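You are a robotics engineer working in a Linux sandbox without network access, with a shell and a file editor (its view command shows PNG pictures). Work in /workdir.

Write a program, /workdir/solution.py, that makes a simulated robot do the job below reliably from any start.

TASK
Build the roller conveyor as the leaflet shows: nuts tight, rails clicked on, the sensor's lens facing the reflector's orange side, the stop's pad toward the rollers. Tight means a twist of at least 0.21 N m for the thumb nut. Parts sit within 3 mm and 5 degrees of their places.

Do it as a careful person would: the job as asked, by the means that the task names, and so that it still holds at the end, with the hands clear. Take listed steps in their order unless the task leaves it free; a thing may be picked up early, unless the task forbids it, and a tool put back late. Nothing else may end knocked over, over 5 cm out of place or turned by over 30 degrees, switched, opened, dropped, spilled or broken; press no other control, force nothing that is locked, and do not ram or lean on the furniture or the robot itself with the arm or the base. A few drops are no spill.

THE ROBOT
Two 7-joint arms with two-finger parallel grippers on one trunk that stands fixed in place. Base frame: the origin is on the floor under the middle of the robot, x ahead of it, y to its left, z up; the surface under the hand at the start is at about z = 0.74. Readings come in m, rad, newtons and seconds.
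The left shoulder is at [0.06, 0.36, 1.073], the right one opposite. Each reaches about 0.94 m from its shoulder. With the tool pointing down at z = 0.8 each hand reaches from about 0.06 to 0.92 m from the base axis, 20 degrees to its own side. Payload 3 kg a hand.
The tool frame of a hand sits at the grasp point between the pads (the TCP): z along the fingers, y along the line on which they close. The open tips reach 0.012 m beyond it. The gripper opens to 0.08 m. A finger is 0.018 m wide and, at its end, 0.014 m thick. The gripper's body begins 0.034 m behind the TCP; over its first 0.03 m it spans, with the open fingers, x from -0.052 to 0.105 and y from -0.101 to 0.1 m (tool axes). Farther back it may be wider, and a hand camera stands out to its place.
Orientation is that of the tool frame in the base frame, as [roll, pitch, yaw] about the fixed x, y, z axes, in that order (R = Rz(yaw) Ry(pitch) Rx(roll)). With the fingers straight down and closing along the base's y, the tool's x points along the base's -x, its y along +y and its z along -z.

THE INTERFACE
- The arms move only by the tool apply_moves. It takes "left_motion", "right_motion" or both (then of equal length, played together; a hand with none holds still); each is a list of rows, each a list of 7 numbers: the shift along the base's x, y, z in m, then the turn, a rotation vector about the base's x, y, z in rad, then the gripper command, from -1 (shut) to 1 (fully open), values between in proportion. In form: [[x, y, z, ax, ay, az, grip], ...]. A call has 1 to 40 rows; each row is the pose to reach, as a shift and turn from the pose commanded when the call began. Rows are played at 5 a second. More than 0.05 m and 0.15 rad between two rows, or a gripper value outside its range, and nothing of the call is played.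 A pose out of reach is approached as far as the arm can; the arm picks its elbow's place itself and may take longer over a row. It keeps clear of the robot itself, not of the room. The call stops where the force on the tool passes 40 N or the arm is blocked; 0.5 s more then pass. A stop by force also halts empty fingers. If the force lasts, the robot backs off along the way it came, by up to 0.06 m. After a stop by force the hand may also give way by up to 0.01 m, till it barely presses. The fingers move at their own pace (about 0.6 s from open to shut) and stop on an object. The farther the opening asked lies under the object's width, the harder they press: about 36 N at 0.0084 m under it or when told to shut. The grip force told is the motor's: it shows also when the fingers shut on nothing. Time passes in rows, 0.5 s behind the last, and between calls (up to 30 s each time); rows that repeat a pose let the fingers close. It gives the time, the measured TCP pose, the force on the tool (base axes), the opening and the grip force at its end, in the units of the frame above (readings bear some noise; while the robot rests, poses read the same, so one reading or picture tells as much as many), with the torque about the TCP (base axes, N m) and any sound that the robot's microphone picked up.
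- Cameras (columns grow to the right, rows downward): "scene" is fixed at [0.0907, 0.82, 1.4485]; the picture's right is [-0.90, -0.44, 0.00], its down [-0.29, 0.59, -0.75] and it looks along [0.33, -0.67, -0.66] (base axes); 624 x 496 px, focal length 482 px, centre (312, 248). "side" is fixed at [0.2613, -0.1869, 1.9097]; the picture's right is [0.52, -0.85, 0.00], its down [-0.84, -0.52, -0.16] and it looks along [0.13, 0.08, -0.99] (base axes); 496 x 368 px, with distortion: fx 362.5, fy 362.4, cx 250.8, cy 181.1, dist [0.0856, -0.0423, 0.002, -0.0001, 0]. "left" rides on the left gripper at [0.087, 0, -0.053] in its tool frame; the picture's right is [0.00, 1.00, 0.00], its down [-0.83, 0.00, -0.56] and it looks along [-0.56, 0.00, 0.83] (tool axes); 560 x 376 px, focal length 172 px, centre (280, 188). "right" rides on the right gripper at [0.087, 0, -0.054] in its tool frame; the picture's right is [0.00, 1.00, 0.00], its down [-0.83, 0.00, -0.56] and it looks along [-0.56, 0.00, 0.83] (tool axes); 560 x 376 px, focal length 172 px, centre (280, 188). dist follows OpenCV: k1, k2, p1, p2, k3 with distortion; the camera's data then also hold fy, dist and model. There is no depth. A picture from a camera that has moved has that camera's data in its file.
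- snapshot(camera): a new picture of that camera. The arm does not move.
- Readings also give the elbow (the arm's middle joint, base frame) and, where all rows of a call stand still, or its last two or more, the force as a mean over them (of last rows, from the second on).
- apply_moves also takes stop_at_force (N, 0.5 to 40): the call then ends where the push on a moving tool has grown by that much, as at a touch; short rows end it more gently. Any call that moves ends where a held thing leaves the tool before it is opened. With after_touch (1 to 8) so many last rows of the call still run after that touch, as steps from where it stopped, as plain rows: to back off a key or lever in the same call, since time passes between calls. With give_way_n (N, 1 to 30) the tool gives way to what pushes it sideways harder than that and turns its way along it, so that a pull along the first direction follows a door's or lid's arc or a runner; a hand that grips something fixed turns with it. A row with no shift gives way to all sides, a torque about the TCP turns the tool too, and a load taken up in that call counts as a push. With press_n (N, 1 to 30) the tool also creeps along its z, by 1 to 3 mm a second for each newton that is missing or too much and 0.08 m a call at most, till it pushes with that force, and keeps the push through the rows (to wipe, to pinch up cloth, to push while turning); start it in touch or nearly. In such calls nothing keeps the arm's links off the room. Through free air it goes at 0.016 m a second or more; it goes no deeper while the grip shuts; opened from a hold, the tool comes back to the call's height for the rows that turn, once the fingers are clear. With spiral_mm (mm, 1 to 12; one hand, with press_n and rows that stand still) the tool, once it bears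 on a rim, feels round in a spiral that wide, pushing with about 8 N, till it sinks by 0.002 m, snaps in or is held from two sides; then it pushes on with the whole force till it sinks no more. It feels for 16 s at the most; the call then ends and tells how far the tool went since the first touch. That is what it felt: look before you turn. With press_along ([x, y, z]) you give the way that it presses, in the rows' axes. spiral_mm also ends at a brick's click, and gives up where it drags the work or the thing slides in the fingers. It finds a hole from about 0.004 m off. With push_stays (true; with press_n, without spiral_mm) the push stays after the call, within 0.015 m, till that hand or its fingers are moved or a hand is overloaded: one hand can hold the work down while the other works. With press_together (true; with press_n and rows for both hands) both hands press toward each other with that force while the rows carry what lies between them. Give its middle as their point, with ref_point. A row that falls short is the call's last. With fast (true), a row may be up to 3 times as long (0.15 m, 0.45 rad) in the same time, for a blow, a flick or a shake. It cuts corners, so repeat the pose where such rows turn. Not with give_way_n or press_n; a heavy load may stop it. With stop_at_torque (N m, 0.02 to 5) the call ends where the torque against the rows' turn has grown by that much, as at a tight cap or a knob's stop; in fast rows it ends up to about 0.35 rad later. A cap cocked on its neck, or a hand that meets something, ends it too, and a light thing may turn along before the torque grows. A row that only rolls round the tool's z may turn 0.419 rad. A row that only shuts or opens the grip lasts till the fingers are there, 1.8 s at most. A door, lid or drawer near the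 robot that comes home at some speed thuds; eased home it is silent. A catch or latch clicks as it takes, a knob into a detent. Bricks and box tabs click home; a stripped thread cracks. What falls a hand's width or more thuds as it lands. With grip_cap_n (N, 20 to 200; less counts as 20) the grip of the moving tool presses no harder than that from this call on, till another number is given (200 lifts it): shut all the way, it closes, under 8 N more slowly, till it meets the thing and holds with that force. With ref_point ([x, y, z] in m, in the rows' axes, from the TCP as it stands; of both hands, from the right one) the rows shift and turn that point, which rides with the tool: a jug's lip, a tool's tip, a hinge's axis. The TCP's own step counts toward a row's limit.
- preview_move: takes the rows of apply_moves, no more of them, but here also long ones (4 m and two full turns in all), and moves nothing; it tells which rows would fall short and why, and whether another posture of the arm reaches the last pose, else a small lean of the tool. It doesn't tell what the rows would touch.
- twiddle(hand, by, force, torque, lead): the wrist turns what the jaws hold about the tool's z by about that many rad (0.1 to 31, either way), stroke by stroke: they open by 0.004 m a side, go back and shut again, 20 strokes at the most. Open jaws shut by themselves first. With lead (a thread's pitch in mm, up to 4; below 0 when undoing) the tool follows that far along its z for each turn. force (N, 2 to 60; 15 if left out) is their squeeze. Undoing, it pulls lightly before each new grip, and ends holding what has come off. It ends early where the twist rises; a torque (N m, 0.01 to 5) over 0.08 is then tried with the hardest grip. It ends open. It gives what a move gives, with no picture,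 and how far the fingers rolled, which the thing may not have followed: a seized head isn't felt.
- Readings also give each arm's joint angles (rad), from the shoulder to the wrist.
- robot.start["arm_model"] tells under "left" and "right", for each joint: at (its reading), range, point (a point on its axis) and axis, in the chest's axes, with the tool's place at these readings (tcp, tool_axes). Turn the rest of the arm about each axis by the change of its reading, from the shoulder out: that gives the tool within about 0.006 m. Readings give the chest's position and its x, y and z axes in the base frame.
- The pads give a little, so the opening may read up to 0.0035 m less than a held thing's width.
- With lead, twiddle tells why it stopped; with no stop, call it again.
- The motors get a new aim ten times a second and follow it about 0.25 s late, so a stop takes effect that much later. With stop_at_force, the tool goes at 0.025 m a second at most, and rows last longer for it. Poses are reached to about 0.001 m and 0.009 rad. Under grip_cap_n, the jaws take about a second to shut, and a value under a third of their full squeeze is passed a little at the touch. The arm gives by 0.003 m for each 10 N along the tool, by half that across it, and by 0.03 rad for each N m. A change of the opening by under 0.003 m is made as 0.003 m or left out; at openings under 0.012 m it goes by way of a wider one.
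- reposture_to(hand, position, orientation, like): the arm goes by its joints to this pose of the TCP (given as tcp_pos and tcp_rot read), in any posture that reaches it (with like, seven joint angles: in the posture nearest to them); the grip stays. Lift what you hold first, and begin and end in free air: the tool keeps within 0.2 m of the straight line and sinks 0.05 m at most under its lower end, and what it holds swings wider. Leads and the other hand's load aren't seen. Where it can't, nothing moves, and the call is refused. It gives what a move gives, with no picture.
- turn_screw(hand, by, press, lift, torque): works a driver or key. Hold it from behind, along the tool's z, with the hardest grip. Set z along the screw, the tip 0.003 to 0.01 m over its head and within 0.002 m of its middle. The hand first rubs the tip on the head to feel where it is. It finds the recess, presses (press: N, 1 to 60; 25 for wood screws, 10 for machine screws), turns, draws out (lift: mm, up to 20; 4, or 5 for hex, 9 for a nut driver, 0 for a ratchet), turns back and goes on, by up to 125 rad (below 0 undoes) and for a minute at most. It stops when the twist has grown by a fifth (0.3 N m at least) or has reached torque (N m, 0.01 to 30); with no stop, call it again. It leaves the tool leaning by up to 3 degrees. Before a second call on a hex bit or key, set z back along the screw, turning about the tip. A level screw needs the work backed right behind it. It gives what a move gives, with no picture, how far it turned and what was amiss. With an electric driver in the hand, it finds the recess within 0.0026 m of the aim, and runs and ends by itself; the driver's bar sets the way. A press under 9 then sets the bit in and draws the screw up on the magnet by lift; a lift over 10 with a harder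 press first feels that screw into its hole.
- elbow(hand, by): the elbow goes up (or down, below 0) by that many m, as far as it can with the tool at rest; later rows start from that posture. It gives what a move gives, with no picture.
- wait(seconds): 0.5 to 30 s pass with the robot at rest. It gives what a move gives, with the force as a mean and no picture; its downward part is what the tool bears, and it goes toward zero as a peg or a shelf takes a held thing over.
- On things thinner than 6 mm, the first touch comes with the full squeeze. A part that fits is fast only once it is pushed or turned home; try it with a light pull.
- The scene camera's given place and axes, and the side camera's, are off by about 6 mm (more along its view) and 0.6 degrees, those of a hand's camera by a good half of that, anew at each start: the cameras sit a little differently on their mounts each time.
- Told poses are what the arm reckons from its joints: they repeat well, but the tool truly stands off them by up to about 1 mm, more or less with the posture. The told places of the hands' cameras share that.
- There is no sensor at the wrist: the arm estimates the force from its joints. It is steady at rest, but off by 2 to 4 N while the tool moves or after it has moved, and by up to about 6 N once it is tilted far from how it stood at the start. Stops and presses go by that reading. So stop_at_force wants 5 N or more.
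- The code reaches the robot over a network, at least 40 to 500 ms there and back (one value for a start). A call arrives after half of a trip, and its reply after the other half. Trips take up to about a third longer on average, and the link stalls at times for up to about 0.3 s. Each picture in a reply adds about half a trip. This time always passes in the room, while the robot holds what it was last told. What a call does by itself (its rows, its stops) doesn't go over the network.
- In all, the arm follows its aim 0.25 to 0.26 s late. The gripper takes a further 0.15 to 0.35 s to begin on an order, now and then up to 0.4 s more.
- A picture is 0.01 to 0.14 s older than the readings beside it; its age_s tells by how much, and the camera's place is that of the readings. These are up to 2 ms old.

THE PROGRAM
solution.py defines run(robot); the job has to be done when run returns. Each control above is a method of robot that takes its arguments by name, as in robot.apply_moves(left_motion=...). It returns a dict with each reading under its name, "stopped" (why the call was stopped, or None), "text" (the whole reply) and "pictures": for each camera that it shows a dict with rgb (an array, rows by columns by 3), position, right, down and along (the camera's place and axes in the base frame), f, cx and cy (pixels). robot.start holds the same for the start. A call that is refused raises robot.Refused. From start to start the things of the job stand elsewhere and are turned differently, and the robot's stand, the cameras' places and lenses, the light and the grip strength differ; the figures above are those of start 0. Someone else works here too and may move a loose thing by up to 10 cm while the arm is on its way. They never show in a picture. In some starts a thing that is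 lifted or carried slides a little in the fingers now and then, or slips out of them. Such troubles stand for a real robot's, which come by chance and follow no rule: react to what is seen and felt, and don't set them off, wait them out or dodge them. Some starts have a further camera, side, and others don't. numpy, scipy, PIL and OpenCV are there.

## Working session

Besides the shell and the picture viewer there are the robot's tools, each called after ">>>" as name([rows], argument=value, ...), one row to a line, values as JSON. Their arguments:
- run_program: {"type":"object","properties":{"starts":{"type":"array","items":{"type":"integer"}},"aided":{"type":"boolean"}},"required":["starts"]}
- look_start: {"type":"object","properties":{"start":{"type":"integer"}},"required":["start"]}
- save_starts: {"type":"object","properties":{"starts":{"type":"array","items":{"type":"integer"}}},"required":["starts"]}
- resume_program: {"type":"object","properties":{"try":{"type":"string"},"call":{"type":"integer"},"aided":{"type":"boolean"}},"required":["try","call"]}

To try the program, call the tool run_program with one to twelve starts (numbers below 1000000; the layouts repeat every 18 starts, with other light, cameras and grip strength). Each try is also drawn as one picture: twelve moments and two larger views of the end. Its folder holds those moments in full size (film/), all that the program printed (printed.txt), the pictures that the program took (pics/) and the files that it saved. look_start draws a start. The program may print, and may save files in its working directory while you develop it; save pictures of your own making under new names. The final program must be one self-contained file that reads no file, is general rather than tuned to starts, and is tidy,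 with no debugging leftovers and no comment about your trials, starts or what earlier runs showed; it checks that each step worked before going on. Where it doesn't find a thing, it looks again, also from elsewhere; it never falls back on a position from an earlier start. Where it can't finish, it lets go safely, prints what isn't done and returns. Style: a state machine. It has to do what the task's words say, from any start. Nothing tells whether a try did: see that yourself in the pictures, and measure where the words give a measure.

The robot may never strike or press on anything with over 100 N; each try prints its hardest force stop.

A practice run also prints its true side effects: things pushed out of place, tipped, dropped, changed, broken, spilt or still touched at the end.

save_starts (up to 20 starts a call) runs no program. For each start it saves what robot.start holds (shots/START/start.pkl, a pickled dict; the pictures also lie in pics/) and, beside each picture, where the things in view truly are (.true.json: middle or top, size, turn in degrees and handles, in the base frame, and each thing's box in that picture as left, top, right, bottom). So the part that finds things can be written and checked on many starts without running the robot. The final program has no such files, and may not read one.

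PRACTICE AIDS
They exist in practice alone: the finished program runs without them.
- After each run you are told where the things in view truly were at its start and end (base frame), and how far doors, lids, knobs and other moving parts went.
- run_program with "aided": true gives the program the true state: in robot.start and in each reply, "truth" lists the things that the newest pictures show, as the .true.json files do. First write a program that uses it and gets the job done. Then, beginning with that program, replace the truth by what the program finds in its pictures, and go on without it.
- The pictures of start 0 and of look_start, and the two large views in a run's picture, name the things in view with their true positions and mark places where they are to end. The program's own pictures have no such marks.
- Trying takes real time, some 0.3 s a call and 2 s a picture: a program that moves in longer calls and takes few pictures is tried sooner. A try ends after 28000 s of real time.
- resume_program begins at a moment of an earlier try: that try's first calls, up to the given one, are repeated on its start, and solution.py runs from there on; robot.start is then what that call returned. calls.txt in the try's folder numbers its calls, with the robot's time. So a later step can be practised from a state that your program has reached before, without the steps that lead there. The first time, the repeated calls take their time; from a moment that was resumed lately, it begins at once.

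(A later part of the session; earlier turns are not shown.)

View /workdir/v/a.png

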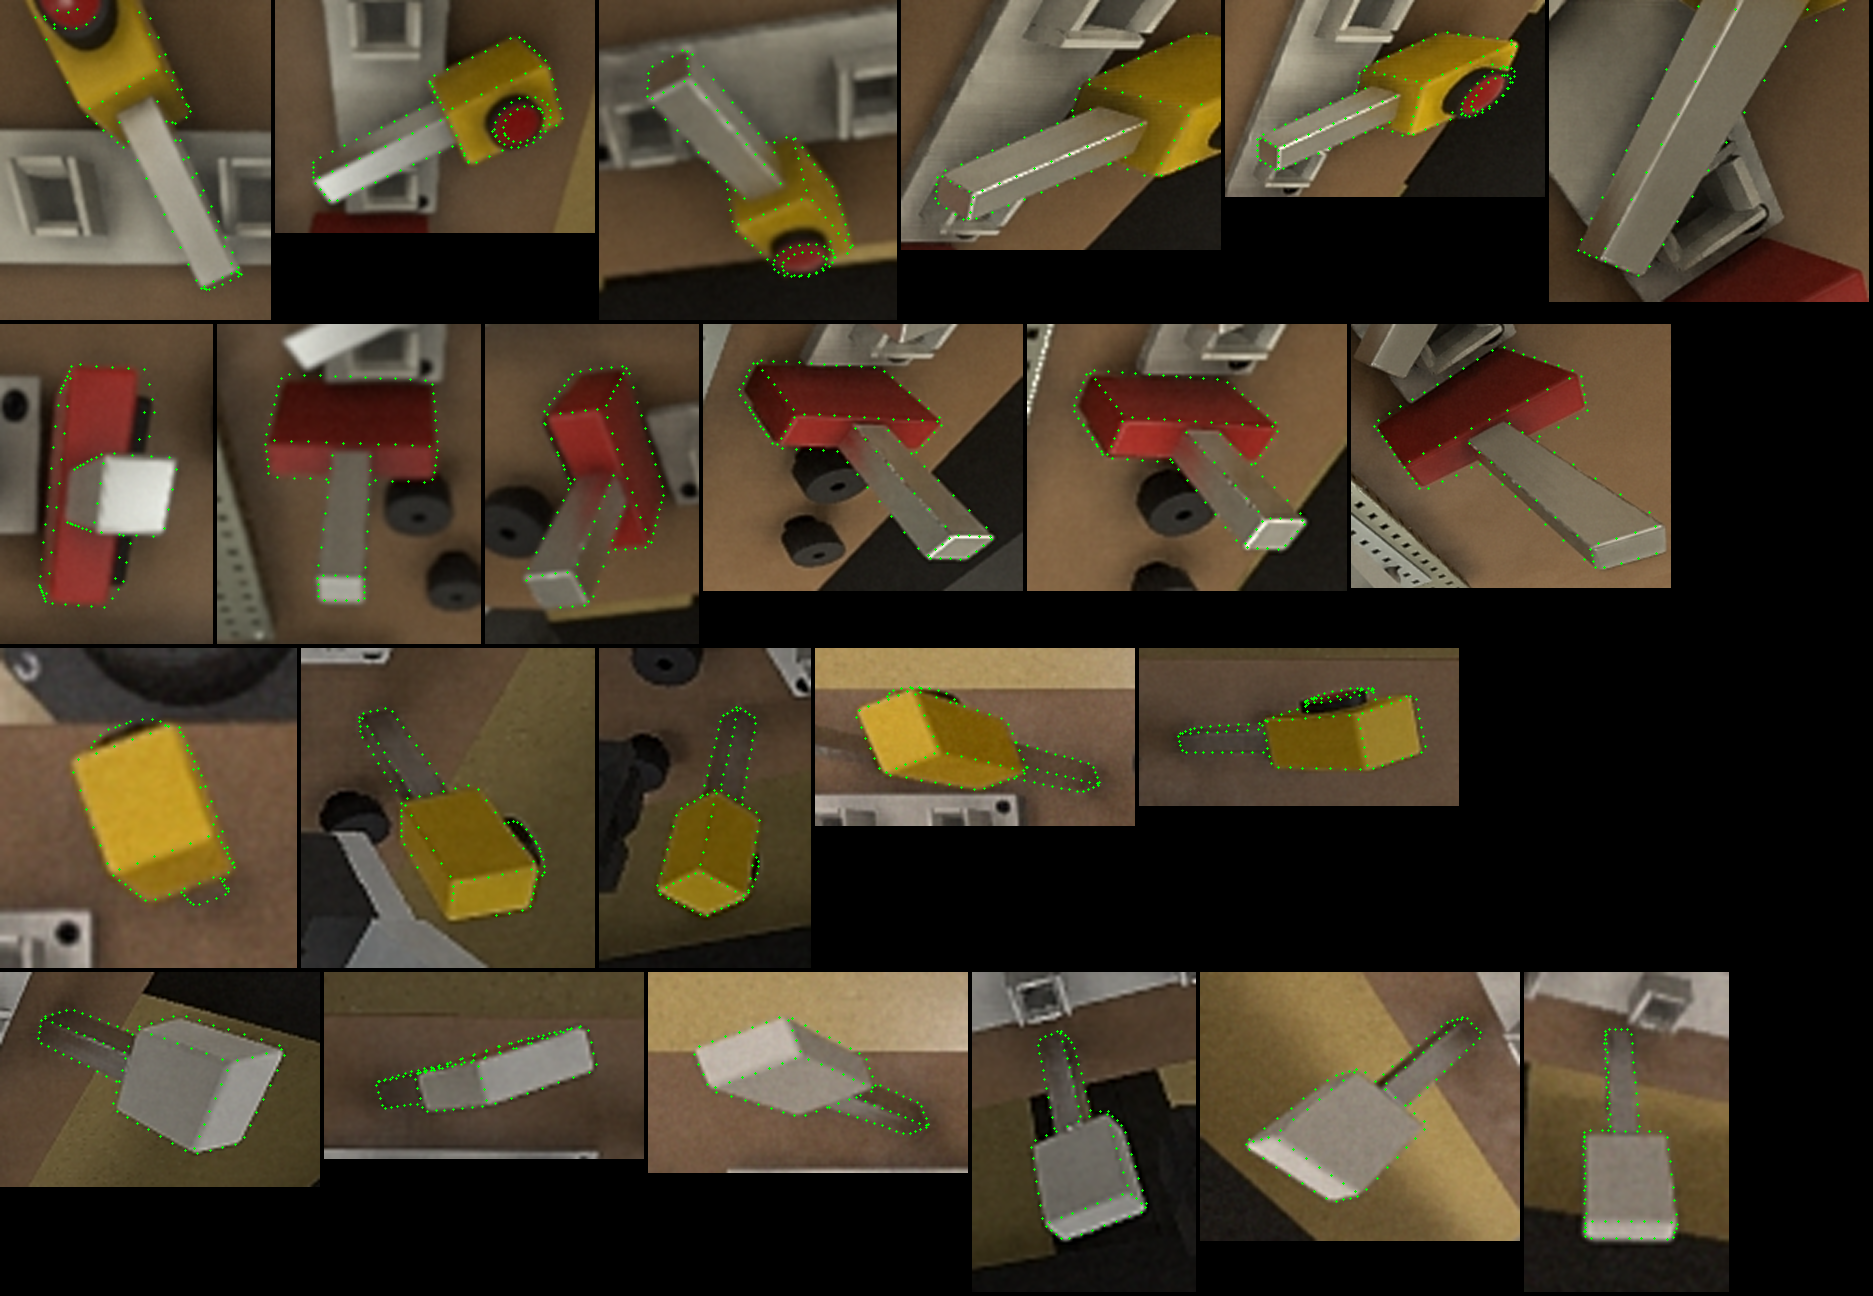

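```bash
cd /workdir && ls -la . src dev 2>/dev/null | head -100
```

```text
.:
total 52
drwxr-xr-x  9 agent agent 4096 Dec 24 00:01 .
drwxr-xr-x 22 root  root  4096 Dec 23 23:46 ..
drwxr-xr-x  2 agent agent 4096 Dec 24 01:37 dev
drwxr-xr-x  2 agent agent 4096 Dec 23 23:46 pics
drwxr-xr-x 29 agent agent 4096 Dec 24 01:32 runs
drwxr-xr-x 22 agent agent 4096 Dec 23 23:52 shots
-rw-r--r--  1 agent agent 6447 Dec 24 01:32 solution.py
drwxr-xr-x  2 agent agent 4096 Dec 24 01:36 src
drwxr-xr-x  3 agent agent 4096 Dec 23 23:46 start0
drwxr-xr-x  2 agent agent 4096 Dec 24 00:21 v

dev:
total 104
drwxr-xr-x 2 agent agent  4096 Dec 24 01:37 .
drwxr-xr-x 9 agent agent  4096 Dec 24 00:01 ..
-rw-r--r-- 1 agent agent 11941 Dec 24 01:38 cal.pkl
-rw-r--r-- 1 agent agent   437 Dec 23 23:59 cal0.pkl
-rw-r--r-- 1 agent agent  3316 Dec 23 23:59 cal0.py
-rw-r--r-- 1 agent agent  2128 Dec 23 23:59 cal1.py
-rw-r--r-- 1 agent agent   206 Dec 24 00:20 ds.py
-rw-r--r-- 1 agent agent  2312 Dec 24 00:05 ex2.py
-rw-r--r-- 1 agent agent  3511 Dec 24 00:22 ex3.py
-rw-r--r-- 1 agent agent  2136 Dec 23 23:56 exlib.py
-rw-r--r-- 1 agent agent   927 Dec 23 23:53 geo.py
-rw-r--r-- 1 agent agent  3653 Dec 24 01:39 lib.py
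-rw-r--r-- 1 agent agent  1128 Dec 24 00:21 m9.py
-rw-r--r-- 1 agent agent   716 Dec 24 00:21 m9b.py
-rw-r--r-- 1 agent agent  1482 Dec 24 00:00 meas.py
-rw-r--r-- 1 agent agent   751 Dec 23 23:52 montage.py
-rw-r--r-- 1 agent agent   600 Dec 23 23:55 mrot.py
-rw-r--r-- 1 agent agent  1299 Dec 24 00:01 pf.py
-rw-r--r-- 1 agent agent  1765 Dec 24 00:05 rough.py
-rw-r--r-- 1 agent agent  1547 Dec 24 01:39 t1.py
-rw-r--r-- 1 agent agent   641 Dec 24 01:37 t_cal.py
-rw-r--r-- 1 agent agent   499 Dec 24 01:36 t_cal2.py
-rw-r--r-- 1 agent agent  1579 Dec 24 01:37 t_col.py
-rw-r--r-- 1 agent agent   612 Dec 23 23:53 truths.py

src:
total 48
drwxr-xr-x 2 agent agent 4096 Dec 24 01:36 .
drwxr-xr-x 9 agent agent 4096 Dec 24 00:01 ..
-rw-r--r-- 1 agent agent 2185 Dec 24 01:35 10_base.py
-rw-r--r-- 1 agent agent 6623 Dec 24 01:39 20_shapes.py
-rw-r--r-- 1 agent agent 2390 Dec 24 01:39 30_kit.py
-rw-r--r-- 1 agent agent 5206 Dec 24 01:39 40_view.py
-rw-r--r-- 1 agent agent 6631 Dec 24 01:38 45_plate.py
-rw-r--r-- 1 agent agent 6502 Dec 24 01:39 50_fit.py
```

```bash
cd /workdir && cat src/10_base.py src/20_shapes.py src/30_kit.py
```

```text
import functools
import itertools

import cv2
import numpy as np
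from scipy import ndimage
from scipy.optimize import least_squares
from scipy.spatial import cKDTree
from scipy.spatial.transform import Rotation

DEG = np.pi / 180
EX, EY, EZ = np.eye(3)
HANDS = ("left", "right")


class StepFailed(Exception):
    """A step did not work out; the state machine looks again and retries."""


# ---------------------------------------------------------------- poses (4 x 4)

def shift(x=0.0, y=0.0, z=0.0):
    pose = np.eye(4)
    pose[:3, 3] = x, y, z
    return pose


def turn(vector):
    pose = np.eye(4)
    pose[:3, :3] = cv2.Rodrigues(np.array(vector, float))[0]
    return pose


def flat(x, y, z, yaw=0.0):
    return shift(x, y, z) @ turn(yaw * EZ)


def inv(pose):
    back = np.eye(4)
    back[:3, :3] = pose[:3, :3].T
    back[:3, 3] = -pose[:3, :3].T @ pose[:3, 3]
    return back


def apply(pose, points):
    return np.asarray(points, float) @ pose[:3, :3].T + pose[:3, 3]


def place_of(pose):
    return pose[:3, 3].copy()


def turn_of(pose):
    return Rotation.from_matrix(pose[:3, :3]).as_rotvec()


def yaw_of(pose):
    """The part of a pose's turn that is about the vertical."""
    return np.arctan2(pose[1, 0] - pose[0, 1], pose[0, 0] + pose[1, 1])


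def nudged(pose, step):
    """The pose shifted by step[:3] and turned by step[3:] about its own origin, in base axes."""
    out = turn(step[3:6]) @ pose
    out[:3, 3] = pose[:3, 3] + step[:3]
    return out


def gap_between(start, goal):
    """The step that nudges start onto goal."""
    return np.r_[goal[:3, 3] - start[:3, 3], turn_of(goal @ inv(start))]


def raised(pose, by):
    return shift(z=by) @ pose


def wrap(angle, period=2 * np.pi):
    return (angle + period / 2) % period - period / 2


def norm(vectors):
    return np.linalg.norm(vectors, axis=-1)


def unit(vectors):
    return vectors / (norm(vectors)[..., None] + 1e-12)


DOWN = turn(np.pi * EY)


def tool_pose(place, yaw=0.0, pitch=0.0, roll=0.0):
    """Fingers down; at yaw 0 the camera is on the robot's side; pitch swings the fingers toward it."""
    return flat(*place, yaw) @ turn(pitch * EY) @ turn(roll * EX) @ DOWN


# ---------------------------------------------------------------- solids

class Boxes:
    """A set of oriented boxes: the form in which things hide and hinder each other."""

    def __init__(self, middles, axes, halves):
        self.middles, self.axes, self.halves = middles, axes, halves

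    @staticmethod
    def join(sets):
        sets = list(sets) + [Boxes(np.zeros((0, 3)), np.zeros((0, 3, 3)), np.zeros((0, 3)))]
        return Boxes(*(np.concatenate(column) for column in zip(*((s.middles, s.axes, s.halves) for s in sets))))

    def __getitem__(self, which):
        return Boxes(self.middles[which], self.axes[which], self.halves[which])

    def moved(self, pose):
        return Boxes(apply(pose, self.middles), pose[:3, :3] @ self.axes, self.halves)

    def grown(self, by):
        return Boxes(self.middles, self.axes, self.halves + by)

    def corners(self):
        signs = np.array(list(itertools.product((-1, 1), repeat=3)))
        return self.middles[:, None] + (signs * self.halves[:, None]) @ self.axes.transpose(0, 2, 1)

    def spans(self):
        return (np.abs(self.axes) @ self.halves[..., None])[..., 0]

    def lowest(self):
        return (self.middles - self.spans())[:, 2].min()

    def highest(self):
        return (self.middles + self.spans())[:, 2].max()

    def clearance(self, other, most=15.0):
        """The least distance to the other set (separating axes); negative where they overlap."""
        apart = np.abs(self.middles[:, None] - other.middles) - self.spans()[:, None] - other.spans()
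        mine, theirs = np.nonzero(apart.max(2) < most)
        if not len(mine):
            return most
        a, b = self[mine], other[theirs]
        rows_a, rows_b = a.axes.transpose(0, 2, 1), b.axes.transpose(0, 2, 1)
        crossed = np.cross(rows_a[:, :, None], rows_b[:, None]).reshape(-1, 9, 3)
        crossed = np.where(norm(crossed)[..., None] > 1e-3, unit(crossed), EZ)
        ways = np.concatenate([rows_a, rows_b, crossed], 1)
        gaps = np.abs(ways @ (a.middles - b.middles)[..., None])
        gaps -= np.abs(ways @ a.axes) @ a.halves[..., None] + np.abs(ways @ b.axes) @ b.halves[..., None]
        return min(most, gaps.max(1).min())

    def entries(self, eye, rays):
        """For each box and ray: after how many lengths the ray enters the box, or infinity."""
        start = (eye - self.middles)[:, None] @ self.axes
        pace = 1 / (rays @ self.axes + 1e-9)
        middle, half = -start * pace, self.halves[:, None] * np.abs(pace)
        enter, leave = (middle - half).max(2), (middle + half).min(2)
        return np.where((enter < leave) & (leave > 0), enter, np.inf)

    def hide(self, points, eye):
        """Which of the points lie behind or inside a box, seen from the eye."""
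        low, high = np.r_[points, [eye]].min(0), np.r_[points, [eye]].max(0)
        near = self[((self.middles + self.spans() > low) & (self.middles - self.spans() < high)).all(1)]
        return (near.entries(eye, points - eye) < 1).any(0)


class Block:
    """A box of one colour, given by its ranges along x, y and z (one number: that far both ways)."""

    def __init__(self, x, y, z, colour="metal"):
        ranges = np.array([(-r, r) if np.isscalar(r) else sorted(r) for r in (x, y, z)], float)
        middle, half = ranges.mean(1), np.diff(ranges)[:, 0] / 2
        self.colour = colour
        self.boxes = Boxes(middle[None], np.eye(3)[None], half[None])

    def rims(self):
        middle, half, axes = self.boxes.middles[0], self.boxes.halves[0], np.eye(3)
        rows = []
        for k, s, t in itertools.product(range(3), (-1, 1), (-1, 1)):
            one, two = s * axes[k - 1], t * axes[k - 2]
            for along in spread(half[k]):
                rows.append([middle + (one + two) * half + along * axes[k], axes[k], one, two])
        return np.array(rows).reshape(-1, 4, 3)

    def edges(self, eye):
        """Points on the edges, each with its direction and the normals of the two faces that meet there."""
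        return self.rims


class Drum:
    """A cylinder of one colour round the z axis of the given pose."""

    def __init__(self, radius, z, colour="metal", pose=np.eye(4)):
        self.radius, self.colour = radius, colour
        low, high = (-z, z) if np.isscalar(z) else sorted(z)
        self.pose, self.half = pose @ shift(z=(low + high) / 2), (high - low) / 2
        slab = Block(0.96 * radius, 0.4 * radius, self.half).boxes
        self.boxes = Boxes.join(slab.moved(self.pose @ turn(k * np.pi / 4 * EZ)) for k in range(4))
        angles = np.linspace(0, 2 * np.pi, int(4 + 2 * radius), endpoint=False)
        self.rims = np.array([[radius * out + self.half * end, np.cross(EZ, out), out, end]
                              for out in np.c_[np.cos(angles), np.sin(angles), 0 * angles] for end in (EZ, -EZ)])

    def edges(self, eye):
        toward = apply(inv(self.pose), eye) * (1, 1, 0)
        rows = [self.rims]
        if norm(toward) > self.radius:
            grazing = np.arccos(self.radius / norm(toward))
            for sign in (-1, 1):
                angles = np.arctan2(toward[1], toward[0]) + sign * grazing + np.array([0, -0.1, 0.1])
                out, one, two = np.c_[np.cos(angles), np.sin(angles), 0 * angles]
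                side = np.tile([self.radius * out, EZ, one, two], (len(spread(self.half)), 1, 1))
                side[:, 0, 2] = spread(self.half)
                rows.append(side)
        rows = np.concatenate(rows) @ self.pose[:3, :3].T
        rows[:, 0] += self.pose[:3, 3]
        return rows


def spread(half):
    """Evenly spaced places along an edge; long edges are sampled more thinly."""
    count = int(round((2 * half) ** 0.7 / 1.6))
    return ((np.arange(count) + 0.5) * 2 / max(count, 1) - 1) * half


def boxes_of(solids):
    return Boxes.join(solid.boxes for solid in solids)


# ---------------------------------------------------------------- the gripper, in its tool frame

TIP = 12.0
FULL_OPENING = 80.0
CAMERA_PLACE = np.array([87.0, 0.0, -53.5])
HAND = boxes_of([
    Block(24, 101, (-100, -34)), Block(32, 45, (-110, -42)), Block((-53, -28), 18, (-83, -42)),
    Block((72, 110), 16, (-85, -46)), Block((25, 80), 8, (-100, -66)), Block(46, 46, (-290, -105))])


@functools.lru_cache(maxsize=None)
def fingers(opening):
    half = opening / 2
    steps = ((9, 0, 15, (-1, TIP)), (9.5, 0, 18, (-7, -1)), (10.5, 5, 22, (-14, -7)), (10.5, 5, 26.5, (-34, -14)))
    return boxes_of(Block(x, (s * (half + inner), s * (half + outer)), z)
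                    for s in (-1, 1) for x, inner, outer, z in steps)


# ---------------------------------------------------------------- the kit

PITCH = 12.7
PLATE_HOLES = np.array([18, 31])
TABLE = -12.7
TABLE_TOP = ((-255, -610), (430, 620))
TABLE_TO_GREY = np.exp([0, 0.22, 0.48])
WALL_X, WALL_HEIGHT, FLANGE = 45.0, 52.0, 3.2
STUD_X, STUD_HEIGHT, PIN_Y = 88.9, 15.0, 114.3
SLOTS = (np.arange(8) - 3.5) * 35.0
AXLE_HEIGHT = 35.0
SOCKET_HEIGHT = 15.0
PLATE_SOCKETS = ((-60, 172), (60, 172), (0, -172))
HOLDER_SOCKETS = ((-175, -130), (-175, -70), (-175, -10))
SHELF = TABLE + 6.0
ALONG_X = turn(np.pi / 2 * EY)


def around(middle, half):
    return middle - half, middle + half


def frame_solids():
    ends = np.r_[-146.05, np.c_[SLOTS - 3.5, SLOTS + 3.5].ravel(), 146.05].reshape(-1, 2)
    return ([Block(146.05, (-57, -2), (0, FLANGE)), Block(146.05, 2, (0, 32))]
            + [Block(tooth, 2, (32, WALL_HEIGHT)) for tooth in ends])


def roller_solids(colour):
    return [Drum(10, 38, colour, ALONG_X)] + [Drum(radius, (s * 38, s * end), "metal", ALONG_X)
                                               for s in (-1, 1) for radius, end in ((5, 41.5), (3, 53))]


SOLIDS = {
    "frame": frame_solids(),
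    "nut": [Drum(13.5, 9, "black")],
    "rubber roller": roller_solids("black"),
    "steel roller": roller_solids("metal"),
    "rail": [Block(149.5, 6, 9.5, "blue")],
    "reflector": [Block(7, 17, (50, 84), "white"), Block(6, 6, (0, 50)), Block((7, 7.2), 15.5, (51.5, 82.5), "orange")],
    "sensor": [Block(12, 12, (50, 84), "yellow"), Block(6, 6, (0, 50)), Drum(9, (12, 18), "black", shift(z=70) @ ALONG_X),
               Drum(6.5, (18, 19), "red", shift(z=70) @ ALONG_X)],
    "stop": [Block(9, 27, (40, 70), "red"), Block(6, 6, (0, 40)), Block((9, 13), 23, (47, 67), "black")],
}
FIXTURES = (
    [Block(*PLATE_HOLES * PITCH / 2, (TABLE, 0))]
    + [Drum(3.7, (0, 11), pose=shift(x, y)) for x in (-STUD_X, STUD_X) for y in (-PIN_Y, PIN_Y)]
    + [Drum(2.5, (0, STUD_HEIGHT), pose=shift(x)) for x in (-STUD_X, STUD_X)]
    + [Block(around(x, 9.5), around(y, 9.5), (0, SOCKET_HEIGHT), "black") for x, y in PLATE_SOCKETS]
    + [Block(around(-175, 20), (-160, 20), (TABLE, SHELF))]
    + [Block(around(x, 9.5), around(y, 9.5), (SHELF, SHELF + SOCKET_HEIGHT)) for x, y in HOLDER_SOCKETS]
    + [Block((-205, 125), around(-288, 52), (TABLE, SHELF))]
    + [Block((-190, 110), around(y, 2), (SHELF, TABLE + 25)) for y in around(-288, 45)])
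```

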